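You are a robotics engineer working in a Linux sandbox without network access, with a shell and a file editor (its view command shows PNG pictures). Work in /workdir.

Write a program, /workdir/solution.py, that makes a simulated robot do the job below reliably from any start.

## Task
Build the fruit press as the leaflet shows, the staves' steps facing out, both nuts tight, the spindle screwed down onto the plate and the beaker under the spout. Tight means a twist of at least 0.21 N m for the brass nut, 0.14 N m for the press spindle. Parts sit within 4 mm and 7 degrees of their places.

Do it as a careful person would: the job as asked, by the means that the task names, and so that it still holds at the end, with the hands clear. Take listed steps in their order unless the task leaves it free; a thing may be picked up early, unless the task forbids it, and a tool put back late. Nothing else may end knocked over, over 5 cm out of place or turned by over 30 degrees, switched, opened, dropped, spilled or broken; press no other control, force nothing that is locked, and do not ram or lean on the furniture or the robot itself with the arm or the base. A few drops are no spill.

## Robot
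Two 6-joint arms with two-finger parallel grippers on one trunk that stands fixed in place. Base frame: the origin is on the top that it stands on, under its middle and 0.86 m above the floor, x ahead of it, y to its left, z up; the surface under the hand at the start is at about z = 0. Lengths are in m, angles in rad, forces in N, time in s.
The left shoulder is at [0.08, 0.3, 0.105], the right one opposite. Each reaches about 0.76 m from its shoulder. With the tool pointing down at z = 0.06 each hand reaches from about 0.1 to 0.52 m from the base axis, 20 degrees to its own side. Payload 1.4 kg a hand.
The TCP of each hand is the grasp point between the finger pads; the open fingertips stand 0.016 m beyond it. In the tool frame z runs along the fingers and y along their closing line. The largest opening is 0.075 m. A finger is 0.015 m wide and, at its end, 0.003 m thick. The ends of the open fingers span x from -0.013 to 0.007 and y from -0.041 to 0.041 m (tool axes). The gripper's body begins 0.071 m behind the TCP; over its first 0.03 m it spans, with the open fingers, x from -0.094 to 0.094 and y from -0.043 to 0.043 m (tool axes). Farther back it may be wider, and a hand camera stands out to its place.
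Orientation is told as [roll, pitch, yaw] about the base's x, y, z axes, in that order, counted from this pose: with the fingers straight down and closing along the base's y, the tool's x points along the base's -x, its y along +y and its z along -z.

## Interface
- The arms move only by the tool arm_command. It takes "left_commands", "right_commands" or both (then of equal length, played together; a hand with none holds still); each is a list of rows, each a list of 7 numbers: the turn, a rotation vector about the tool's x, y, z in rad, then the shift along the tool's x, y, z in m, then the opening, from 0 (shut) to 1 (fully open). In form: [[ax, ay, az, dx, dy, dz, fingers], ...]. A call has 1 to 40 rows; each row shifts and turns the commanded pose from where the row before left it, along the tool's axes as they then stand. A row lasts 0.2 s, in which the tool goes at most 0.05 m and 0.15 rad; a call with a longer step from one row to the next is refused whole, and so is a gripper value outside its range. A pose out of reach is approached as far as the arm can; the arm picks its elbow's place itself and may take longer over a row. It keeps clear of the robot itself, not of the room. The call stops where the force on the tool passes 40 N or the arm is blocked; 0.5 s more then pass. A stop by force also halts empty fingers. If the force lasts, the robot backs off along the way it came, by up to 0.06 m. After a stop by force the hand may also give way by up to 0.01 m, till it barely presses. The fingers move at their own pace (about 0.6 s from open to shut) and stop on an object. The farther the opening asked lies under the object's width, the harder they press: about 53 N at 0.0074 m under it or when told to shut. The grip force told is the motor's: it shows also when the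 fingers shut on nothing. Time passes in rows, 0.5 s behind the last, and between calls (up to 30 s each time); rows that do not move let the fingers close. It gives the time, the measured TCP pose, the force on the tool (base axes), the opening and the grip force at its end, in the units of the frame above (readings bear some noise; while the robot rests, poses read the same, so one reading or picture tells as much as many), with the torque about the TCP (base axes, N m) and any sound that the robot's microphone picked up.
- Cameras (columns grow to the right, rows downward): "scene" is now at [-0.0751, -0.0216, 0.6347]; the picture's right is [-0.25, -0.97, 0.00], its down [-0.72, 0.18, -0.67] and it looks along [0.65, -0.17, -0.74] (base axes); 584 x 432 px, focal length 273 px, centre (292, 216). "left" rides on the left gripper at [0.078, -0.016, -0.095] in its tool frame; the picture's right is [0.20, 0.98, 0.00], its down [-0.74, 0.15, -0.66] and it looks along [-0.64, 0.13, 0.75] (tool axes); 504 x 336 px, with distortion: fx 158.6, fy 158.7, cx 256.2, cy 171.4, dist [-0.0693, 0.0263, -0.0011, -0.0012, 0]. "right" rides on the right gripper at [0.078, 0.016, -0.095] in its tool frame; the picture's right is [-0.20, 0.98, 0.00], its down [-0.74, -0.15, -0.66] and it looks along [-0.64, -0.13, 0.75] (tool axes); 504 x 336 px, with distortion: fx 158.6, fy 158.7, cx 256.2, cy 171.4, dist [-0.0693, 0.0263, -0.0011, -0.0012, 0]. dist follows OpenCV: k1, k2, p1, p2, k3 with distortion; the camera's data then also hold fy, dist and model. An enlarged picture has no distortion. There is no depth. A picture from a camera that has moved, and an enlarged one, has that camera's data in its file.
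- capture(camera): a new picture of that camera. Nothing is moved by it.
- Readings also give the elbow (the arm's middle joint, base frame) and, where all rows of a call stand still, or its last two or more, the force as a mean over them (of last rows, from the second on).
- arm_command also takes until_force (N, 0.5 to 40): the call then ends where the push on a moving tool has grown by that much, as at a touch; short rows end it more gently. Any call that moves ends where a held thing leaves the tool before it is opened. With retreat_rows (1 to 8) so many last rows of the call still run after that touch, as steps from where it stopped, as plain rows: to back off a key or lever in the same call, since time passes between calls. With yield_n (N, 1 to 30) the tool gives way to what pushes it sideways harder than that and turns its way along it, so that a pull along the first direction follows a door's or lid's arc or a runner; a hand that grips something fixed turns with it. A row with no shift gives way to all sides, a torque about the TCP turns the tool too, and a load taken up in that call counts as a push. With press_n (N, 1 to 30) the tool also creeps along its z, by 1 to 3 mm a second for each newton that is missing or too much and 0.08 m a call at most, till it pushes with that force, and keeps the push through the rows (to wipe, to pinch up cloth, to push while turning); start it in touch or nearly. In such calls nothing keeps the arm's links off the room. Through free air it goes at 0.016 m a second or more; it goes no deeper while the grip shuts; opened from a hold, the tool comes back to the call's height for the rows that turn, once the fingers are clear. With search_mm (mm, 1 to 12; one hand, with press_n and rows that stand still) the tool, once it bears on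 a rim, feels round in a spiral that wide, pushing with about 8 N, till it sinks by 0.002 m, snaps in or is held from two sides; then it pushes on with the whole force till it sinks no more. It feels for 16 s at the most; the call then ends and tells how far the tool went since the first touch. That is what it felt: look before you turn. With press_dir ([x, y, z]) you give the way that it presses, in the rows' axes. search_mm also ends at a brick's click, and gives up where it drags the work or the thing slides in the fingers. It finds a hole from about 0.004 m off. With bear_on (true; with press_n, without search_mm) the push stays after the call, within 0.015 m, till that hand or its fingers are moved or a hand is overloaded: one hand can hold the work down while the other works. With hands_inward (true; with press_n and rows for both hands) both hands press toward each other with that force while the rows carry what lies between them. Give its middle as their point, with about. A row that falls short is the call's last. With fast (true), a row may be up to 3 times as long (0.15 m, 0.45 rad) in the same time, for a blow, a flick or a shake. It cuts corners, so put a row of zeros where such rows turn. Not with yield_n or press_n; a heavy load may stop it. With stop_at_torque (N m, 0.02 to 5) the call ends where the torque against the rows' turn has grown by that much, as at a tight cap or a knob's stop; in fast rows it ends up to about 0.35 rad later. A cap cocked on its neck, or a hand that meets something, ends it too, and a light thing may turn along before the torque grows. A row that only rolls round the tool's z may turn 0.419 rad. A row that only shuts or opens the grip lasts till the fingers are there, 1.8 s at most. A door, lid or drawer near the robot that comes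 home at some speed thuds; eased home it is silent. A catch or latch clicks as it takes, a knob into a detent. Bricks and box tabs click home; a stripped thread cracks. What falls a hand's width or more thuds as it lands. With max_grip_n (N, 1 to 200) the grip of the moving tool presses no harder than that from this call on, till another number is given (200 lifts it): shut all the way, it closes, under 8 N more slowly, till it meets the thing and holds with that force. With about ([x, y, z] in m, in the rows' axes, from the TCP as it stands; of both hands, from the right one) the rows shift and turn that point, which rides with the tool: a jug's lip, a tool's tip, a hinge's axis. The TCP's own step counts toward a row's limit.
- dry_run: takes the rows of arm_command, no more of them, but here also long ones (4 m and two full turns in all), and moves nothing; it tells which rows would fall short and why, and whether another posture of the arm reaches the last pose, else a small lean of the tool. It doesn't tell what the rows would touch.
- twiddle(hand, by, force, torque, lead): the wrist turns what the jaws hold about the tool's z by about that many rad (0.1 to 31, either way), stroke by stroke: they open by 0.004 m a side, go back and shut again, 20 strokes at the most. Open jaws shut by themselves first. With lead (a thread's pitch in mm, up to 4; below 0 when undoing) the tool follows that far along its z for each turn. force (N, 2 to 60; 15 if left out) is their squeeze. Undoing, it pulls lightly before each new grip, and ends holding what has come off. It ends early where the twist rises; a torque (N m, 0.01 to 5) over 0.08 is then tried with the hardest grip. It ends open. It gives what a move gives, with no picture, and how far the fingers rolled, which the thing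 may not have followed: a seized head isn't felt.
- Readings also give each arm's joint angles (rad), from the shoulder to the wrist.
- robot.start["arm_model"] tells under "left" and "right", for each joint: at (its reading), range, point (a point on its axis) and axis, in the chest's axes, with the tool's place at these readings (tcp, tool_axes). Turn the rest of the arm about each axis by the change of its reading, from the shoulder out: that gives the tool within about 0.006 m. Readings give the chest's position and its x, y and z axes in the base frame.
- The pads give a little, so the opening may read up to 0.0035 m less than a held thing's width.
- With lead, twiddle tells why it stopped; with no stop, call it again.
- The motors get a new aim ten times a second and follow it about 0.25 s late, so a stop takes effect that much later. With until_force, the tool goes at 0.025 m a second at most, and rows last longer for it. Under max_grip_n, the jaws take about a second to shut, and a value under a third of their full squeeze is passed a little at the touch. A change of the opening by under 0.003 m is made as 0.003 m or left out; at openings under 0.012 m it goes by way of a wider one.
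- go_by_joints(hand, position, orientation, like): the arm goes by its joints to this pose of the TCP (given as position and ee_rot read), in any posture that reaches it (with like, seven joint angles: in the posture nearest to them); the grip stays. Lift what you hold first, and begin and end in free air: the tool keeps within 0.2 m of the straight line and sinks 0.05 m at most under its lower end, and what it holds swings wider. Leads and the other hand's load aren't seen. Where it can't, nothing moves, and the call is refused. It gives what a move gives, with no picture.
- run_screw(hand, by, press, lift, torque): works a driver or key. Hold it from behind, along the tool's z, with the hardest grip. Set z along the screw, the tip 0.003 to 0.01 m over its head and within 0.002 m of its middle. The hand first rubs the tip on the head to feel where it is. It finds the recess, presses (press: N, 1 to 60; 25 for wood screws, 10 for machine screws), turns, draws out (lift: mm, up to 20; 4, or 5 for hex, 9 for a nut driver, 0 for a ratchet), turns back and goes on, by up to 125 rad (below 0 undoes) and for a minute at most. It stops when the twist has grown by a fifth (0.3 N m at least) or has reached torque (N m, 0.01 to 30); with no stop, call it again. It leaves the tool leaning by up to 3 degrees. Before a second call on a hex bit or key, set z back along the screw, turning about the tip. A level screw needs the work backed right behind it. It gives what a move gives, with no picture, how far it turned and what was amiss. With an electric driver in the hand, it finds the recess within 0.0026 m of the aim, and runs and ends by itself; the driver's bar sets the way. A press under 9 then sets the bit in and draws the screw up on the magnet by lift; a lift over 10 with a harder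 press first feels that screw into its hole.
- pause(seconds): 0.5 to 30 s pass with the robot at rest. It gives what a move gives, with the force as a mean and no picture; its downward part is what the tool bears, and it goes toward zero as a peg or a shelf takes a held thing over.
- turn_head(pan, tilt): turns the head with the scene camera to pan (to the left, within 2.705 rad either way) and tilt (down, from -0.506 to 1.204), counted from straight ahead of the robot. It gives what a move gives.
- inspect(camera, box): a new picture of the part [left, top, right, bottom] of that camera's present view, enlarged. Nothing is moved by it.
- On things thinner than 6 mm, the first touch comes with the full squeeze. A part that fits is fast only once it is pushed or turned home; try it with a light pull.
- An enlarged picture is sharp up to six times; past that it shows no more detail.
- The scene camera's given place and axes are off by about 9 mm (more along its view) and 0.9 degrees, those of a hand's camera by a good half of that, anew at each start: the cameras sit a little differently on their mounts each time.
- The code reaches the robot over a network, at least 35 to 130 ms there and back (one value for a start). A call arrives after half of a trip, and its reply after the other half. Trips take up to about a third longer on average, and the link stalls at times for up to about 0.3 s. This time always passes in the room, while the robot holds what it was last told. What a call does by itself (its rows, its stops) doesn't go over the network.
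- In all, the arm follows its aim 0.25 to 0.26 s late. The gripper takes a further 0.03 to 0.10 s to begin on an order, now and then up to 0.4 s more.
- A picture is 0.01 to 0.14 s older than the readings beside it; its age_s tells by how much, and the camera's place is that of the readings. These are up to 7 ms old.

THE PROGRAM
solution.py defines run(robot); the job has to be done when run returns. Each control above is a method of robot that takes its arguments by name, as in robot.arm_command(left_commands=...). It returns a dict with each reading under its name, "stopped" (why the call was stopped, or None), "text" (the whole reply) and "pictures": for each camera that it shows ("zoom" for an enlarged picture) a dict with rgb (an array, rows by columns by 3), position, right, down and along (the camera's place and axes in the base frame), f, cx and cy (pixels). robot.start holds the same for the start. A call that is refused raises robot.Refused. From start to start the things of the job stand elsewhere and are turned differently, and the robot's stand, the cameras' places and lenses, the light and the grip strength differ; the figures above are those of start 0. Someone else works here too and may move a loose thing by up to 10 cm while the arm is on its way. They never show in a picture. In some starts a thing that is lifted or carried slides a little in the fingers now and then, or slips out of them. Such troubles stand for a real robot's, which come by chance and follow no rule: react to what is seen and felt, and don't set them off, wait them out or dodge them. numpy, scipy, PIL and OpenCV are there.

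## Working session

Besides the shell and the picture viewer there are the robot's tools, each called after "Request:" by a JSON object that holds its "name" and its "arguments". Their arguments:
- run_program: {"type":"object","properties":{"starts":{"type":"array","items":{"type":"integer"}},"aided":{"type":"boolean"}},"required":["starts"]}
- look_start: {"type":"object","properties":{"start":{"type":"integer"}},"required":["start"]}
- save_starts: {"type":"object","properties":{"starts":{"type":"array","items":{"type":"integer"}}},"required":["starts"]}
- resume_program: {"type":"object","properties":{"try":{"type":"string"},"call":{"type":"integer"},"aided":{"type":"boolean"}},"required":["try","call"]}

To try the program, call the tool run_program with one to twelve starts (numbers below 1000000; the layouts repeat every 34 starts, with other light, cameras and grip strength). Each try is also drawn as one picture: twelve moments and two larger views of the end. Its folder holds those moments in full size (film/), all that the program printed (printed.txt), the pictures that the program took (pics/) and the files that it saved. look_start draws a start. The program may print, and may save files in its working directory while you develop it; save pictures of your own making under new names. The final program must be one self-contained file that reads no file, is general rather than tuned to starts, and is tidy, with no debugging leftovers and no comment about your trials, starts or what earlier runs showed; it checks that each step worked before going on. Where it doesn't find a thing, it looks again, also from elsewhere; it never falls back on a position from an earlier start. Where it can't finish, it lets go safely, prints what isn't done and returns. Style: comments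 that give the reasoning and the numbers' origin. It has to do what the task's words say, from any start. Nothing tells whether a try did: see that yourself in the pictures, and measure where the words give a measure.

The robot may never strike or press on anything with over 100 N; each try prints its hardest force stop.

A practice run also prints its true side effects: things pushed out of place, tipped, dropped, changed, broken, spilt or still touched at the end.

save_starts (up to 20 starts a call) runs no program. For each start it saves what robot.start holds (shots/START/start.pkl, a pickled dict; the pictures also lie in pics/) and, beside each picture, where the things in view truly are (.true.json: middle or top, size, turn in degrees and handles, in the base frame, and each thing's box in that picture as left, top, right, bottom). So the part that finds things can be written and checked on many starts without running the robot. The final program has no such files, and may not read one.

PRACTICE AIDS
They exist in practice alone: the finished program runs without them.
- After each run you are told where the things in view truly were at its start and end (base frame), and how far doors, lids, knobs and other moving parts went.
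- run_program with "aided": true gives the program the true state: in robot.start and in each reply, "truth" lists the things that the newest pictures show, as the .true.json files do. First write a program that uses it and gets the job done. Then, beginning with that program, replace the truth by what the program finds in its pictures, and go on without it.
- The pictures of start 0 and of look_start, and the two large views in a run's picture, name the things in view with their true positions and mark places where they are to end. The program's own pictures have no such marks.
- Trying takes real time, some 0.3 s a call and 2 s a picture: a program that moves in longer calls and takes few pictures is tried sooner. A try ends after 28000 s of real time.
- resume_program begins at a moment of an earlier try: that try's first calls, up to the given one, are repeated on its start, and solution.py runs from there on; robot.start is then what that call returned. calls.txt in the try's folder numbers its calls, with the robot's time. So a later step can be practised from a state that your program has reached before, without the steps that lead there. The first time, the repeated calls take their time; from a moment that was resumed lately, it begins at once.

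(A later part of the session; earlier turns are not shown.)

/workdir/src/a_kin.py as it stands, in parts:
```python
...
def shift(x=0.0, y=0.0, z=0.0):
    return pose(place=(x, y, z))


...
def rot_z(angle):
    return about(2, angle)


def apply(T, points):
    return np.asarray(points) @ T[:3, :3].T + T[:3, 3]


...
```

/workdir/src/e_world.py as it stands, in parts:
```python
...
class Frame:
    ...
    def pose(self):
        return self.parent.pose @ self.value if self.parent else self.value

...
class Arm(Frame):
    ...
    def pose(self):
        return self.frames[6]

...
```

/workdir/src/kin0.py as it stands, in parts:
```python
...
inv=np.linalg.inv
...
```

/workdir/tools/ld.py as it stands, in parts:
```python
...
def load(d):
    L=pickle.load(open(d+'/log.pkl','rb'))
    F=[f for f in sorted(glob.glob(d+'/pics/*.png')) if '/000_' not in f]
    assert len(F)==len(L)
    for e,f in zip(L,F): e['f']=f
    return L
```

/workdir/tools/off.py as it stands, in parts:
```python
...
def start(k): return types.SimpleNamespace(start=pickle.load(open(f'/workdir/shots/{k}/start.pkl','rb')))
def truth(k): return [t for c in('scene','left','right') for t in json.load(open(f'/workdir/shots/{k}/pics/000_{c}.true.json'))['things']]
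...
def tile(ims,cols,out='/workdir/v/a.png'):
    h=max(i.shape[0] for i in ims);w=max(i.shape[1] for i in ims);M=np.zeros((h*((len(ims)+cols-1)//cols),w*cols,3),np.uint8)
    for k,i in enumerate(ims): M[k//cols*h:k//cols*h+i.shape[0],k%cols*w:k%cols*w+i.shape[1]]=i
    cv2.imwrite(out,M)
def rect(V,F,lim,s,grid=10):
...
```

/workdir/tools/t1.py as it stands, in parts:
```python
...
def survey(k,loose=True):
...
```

View /workdir/v/a.png

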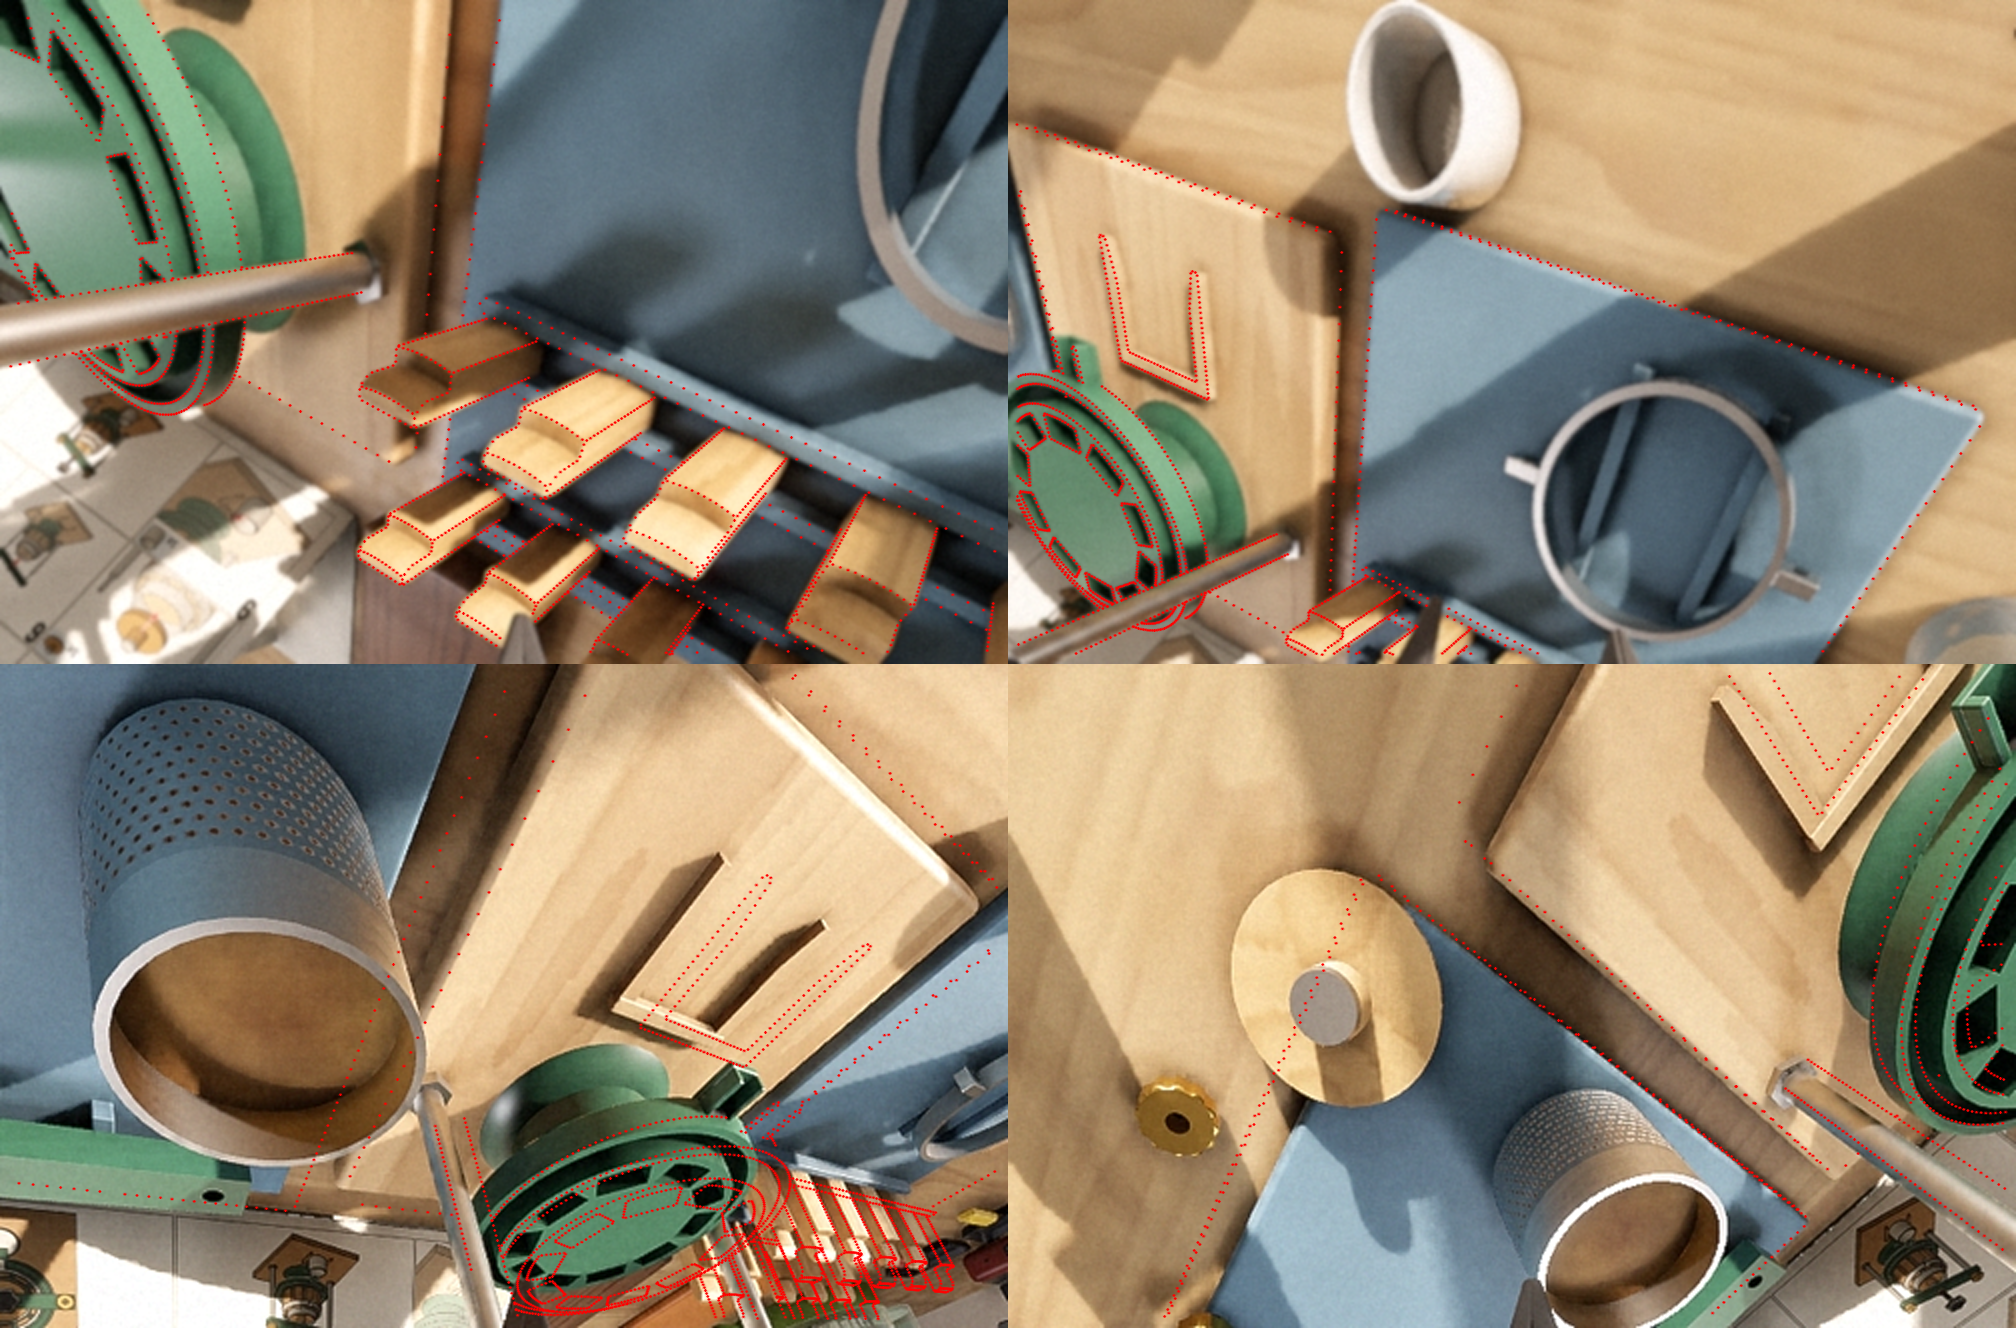

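```bash
cd /workdir/tools; cat > t4.py <<'E'
from t1 import *
IM=[]
for k in (3,5,10,12,0,7):
    B,V,d=survey(k,False);F=B.mats[0].pose@shift(0,-.544,.012)
    IM.append(cv2.convertScaleAbs(rect(V[1:],F,(-300,110,-170,170),1.5,20),alpha=1.3))
    b=[t for t in truth(k) if 'beam' in t['name']];sv=np.unique([t['centre'] for t in truth(k) if 'stave' in t['name']],axis=0);yaw=[t['yaw'] for t in truth(k) if 'stave' in t['name']][0]
    if b: print('beam',apply(inv(shift(*sv.mean(0)[:2])@rot_z((yaw+90)*DEG)),b[0]['centre'])*1e3,norm(sv.mean(0)[:2]-b[0]['centre'][:2])*1e3)
tile(IM,3)
E
OMP_NUM_THREADS=1 timeout 300 python t4.py | grep beam
```

```text
beam [  35.8 -543.6   34. ] 544.8256418341559
beam [  31.9 -544.    34. ] 544.967687115484
beam [  32.9 -551.1   34. ] 552.1107950402709
beam [  41.4 -540.    34. ] 541.5579378053654
beam [  37.  -544.3   34. ] 545.5524631050619
beam [  30.9 -544.5   34. ] 545.376072082375
```

View /workdir/v/a.png

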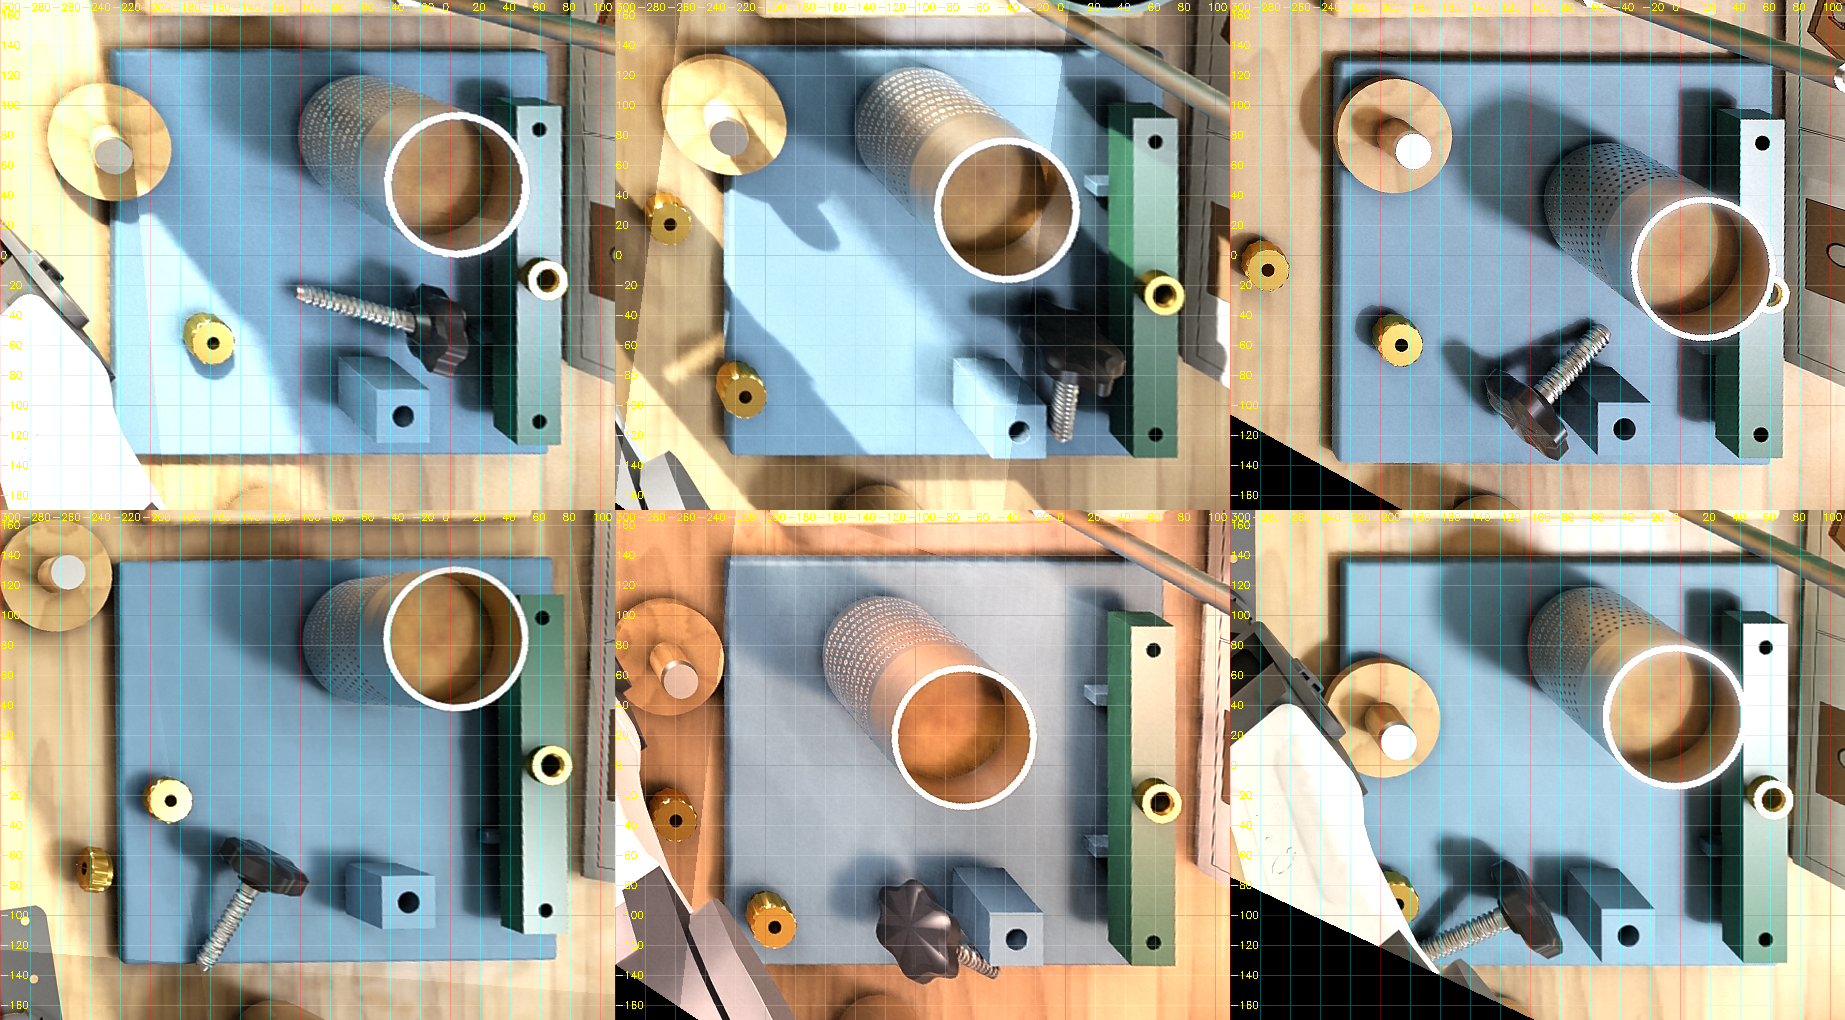

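```bash
cd /workdir; python - <<'E'
import pickle
s=pickle.load(open('shots/0/start.pkl','rb'))
print([k for k in s]); print({k:(v if k!='rgb' else v.shape) for k,v in s['pictures']['left'].items()}); print({k:(v if k!='rgb' else v.shape) for k,v in s['pictures']['scene'].items()})
import glob
for k in (1,2,3,4,5,6,7,8,10,11,12,13,14,15):
    s=pickle.load(open(f'shots/{k}/start.pkl','rb'));print(k,s['left_position'],s['right_position'],s['head pan, tilt'] if 'head pan, tilt' in s else '')
L=pickle.load(open('runs/006_start3/log.pkl','rb'));print(L[14]['r']['text'][:900]);print(L[14]['p'])
E
head -5 runs/006_start3/calls.txt | cut -c1-200; grep -rh "short" runs/*/printed.txt | head -3 | cut -c1-400
```

```text
['stopped', 'text', 'time', 'left_position', 'left_ee_rot', 'left_force', 'left_wrist_torque', 'left_width', 'left_gripper_force', 'left_joint angles', 'left_elbow', 'right_position', 'right_ee_rot', 'right_force', 'right_wrist_torque', 'right_width', 'right_gripper_force', 'right_joint angles', 'right_elbow', 'chest position', 'chest axes', 'head pan, tilt', 'pictures', 'arm_model']
{'position': array([0.3206, 0.2797, 0.2157]), 'right': array([-0.2051,  0.9787, -0.0072]), 'down': array([0.7401, 0.1599, 0.6531]), 'along': array([ 0.6404,  0.1287, -0.7572]), 'f': 158.6, 'cx': 256.2, 'cy': 171.4, 'fy': 158.7, 'dist': array([-0.0693,  0.0263, -0.0011, -0.0012,  0.    ]), 'model': 'radial', 'age_s': 0.098, 'rgb': (336, 504, 3)}
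{'position': array([-0.0751, -0.0216,  0.6347]), 'right': array([-0.247, -0.969,  0.   ]), 'down': array([-0.7176,  0.1829, -0.672 ]), 'along': array([ 0.6512, -0.166 , -0.7405]), 'f': 272.7, 'cx': 292.0, 'cy': 216.0, 'age_s': 0.072, 'rgb': (432, 584, 3)}
1 [0.2049, 0.5195, 0.1211] [0.3968, -0.2958, 0.1238] [0.147, 0.974]
2 [0.3966, 0.2956, 0.1264] [0.3966, -0.2999, 0.1256] [-0.36, 0.82]
3 [0.3968, 0.2954, 0.1127] [0.3963, -0.295, 0.1239] [-0.201, 1.059]
4 [0.3973, 0.2949, 0.1212] [0.3961, -0.2955, 0.1236] [0.035, 0.812]
5 [0.396, 0.2955, 0.1147] [0.398, -0.2952, 0.1263] [-0.11, 0.836]
6 [0.2092, 0.5196, 0.1202] [0.3956, -0.2957, 0.1242] [0.098, 1.023]
7 [0.3963, 0.2955, 0.121] [0.3969, -0.2954, 0.1234] [-0.274, 0.944]
8 [0.3963, 0.2953, 0.1204] [0.3963, -0.2958, 0.1237] [-0.15, 0.901]
10 [0.3965, 0.2948, 0.1204] [0.3956, -0.2959, 0.1239] [0.178, 1.051]
11 [0.183, 0.5286, 0.128] [0.3966, -0.2952, 0.1238] [0.328, 0.962]
12 [0.1935, 0.5286, 0.1206] [0.397, -0.2954, 0.1237] [0.291, 0.915]
13 [0.397, 0.2954, 0.1204] [0.3948, -0.2953, 0.1239] [-0.194, 0.977]
14 [0.3959, 0.2955, 0.1205] [0.3975, -0.2953, 0.1239] [-0.038, 0.951]
15 [0.3963, 0.2954, 0.1202] [0.3961, -0.2959, 0.124] [0.035, 1.073]
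time: 16.1
left_position: [0.4369, 0.2799, 0.25]
left_ee_rot: [0.499, -0.129, -2.03]
left_force: [-1.5, 0.9, -1.1]
left_mean force: [-1.2, -0.08, -1.22]
left_wrist_torque: [-0.01, 0.02, 0.02]
left_width: 0.0749
left_gripper_force: 0.1
left_joint angles: [0.023, 0.049, 0.0, 1.358, 1.318, 1.262, -1.908]
left_elbow: [0.093, 0.2989, 0.3689]
right_position: [0.2307, -0.51, 0.2051]
right_ee_rot: [-0.002, -0.442, -0.889]
right_force: [-0.2, -0.1, 0.0]
right_mean force: [0.26, 0.37, 0.22]
right_wrist_torque: [0.04, 0.01, 0.0]
right_width: 0.0749
right_gripper_force: 0.1
right_joint angles: [-0.887, -0.199, 0.0, 1.698, 1.201, 1.573, 0.0]
right_elbow: [0.0401, -0.275, 0.3639]
chest position: [-0.0001, -0.0, 0.105]
chest axes: [[1.0, 0.0, 0.0], [0.0, 1.0, 0.0], [0.0, 0.0, 1.0]]
head pan, tilt: [-0.002, 0.949]
{'position': array([0.422 , 0.3829, 0.3141]), 'right': array([ 0.8871, -0.1461,  0.438 ]), 'down': array([-0.448 , -0.5018,  0.74  ]), 'along': array([ 0.1116, -0.8525, -0.5105]), 'f': 305.3, 'cx': 253.3, 'cy': 343.9, 'age_s': 0.025}
1 1.6 s arm_command
2 3.7 s arm_command
3 5.3 s arm_command
4 7.5 s arm_command
5 8.6 s turn_head
left hand would fall short: row 2, 3, 4, 5 (row 2: joint 4 at its end (1 is at the shoulder); short by 0.029 m and 0.0 rad; no clear posture reaches the last pose from here; it does with the tool turned by [0.0, -0.524, 0.0] rad about the base axes)
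left hand out of reach, approached as far as the arm can: row 2 (row 2: joint 4 at its end (1 is at the shoulder); short by 0.029 m and 0.0 rad)
```

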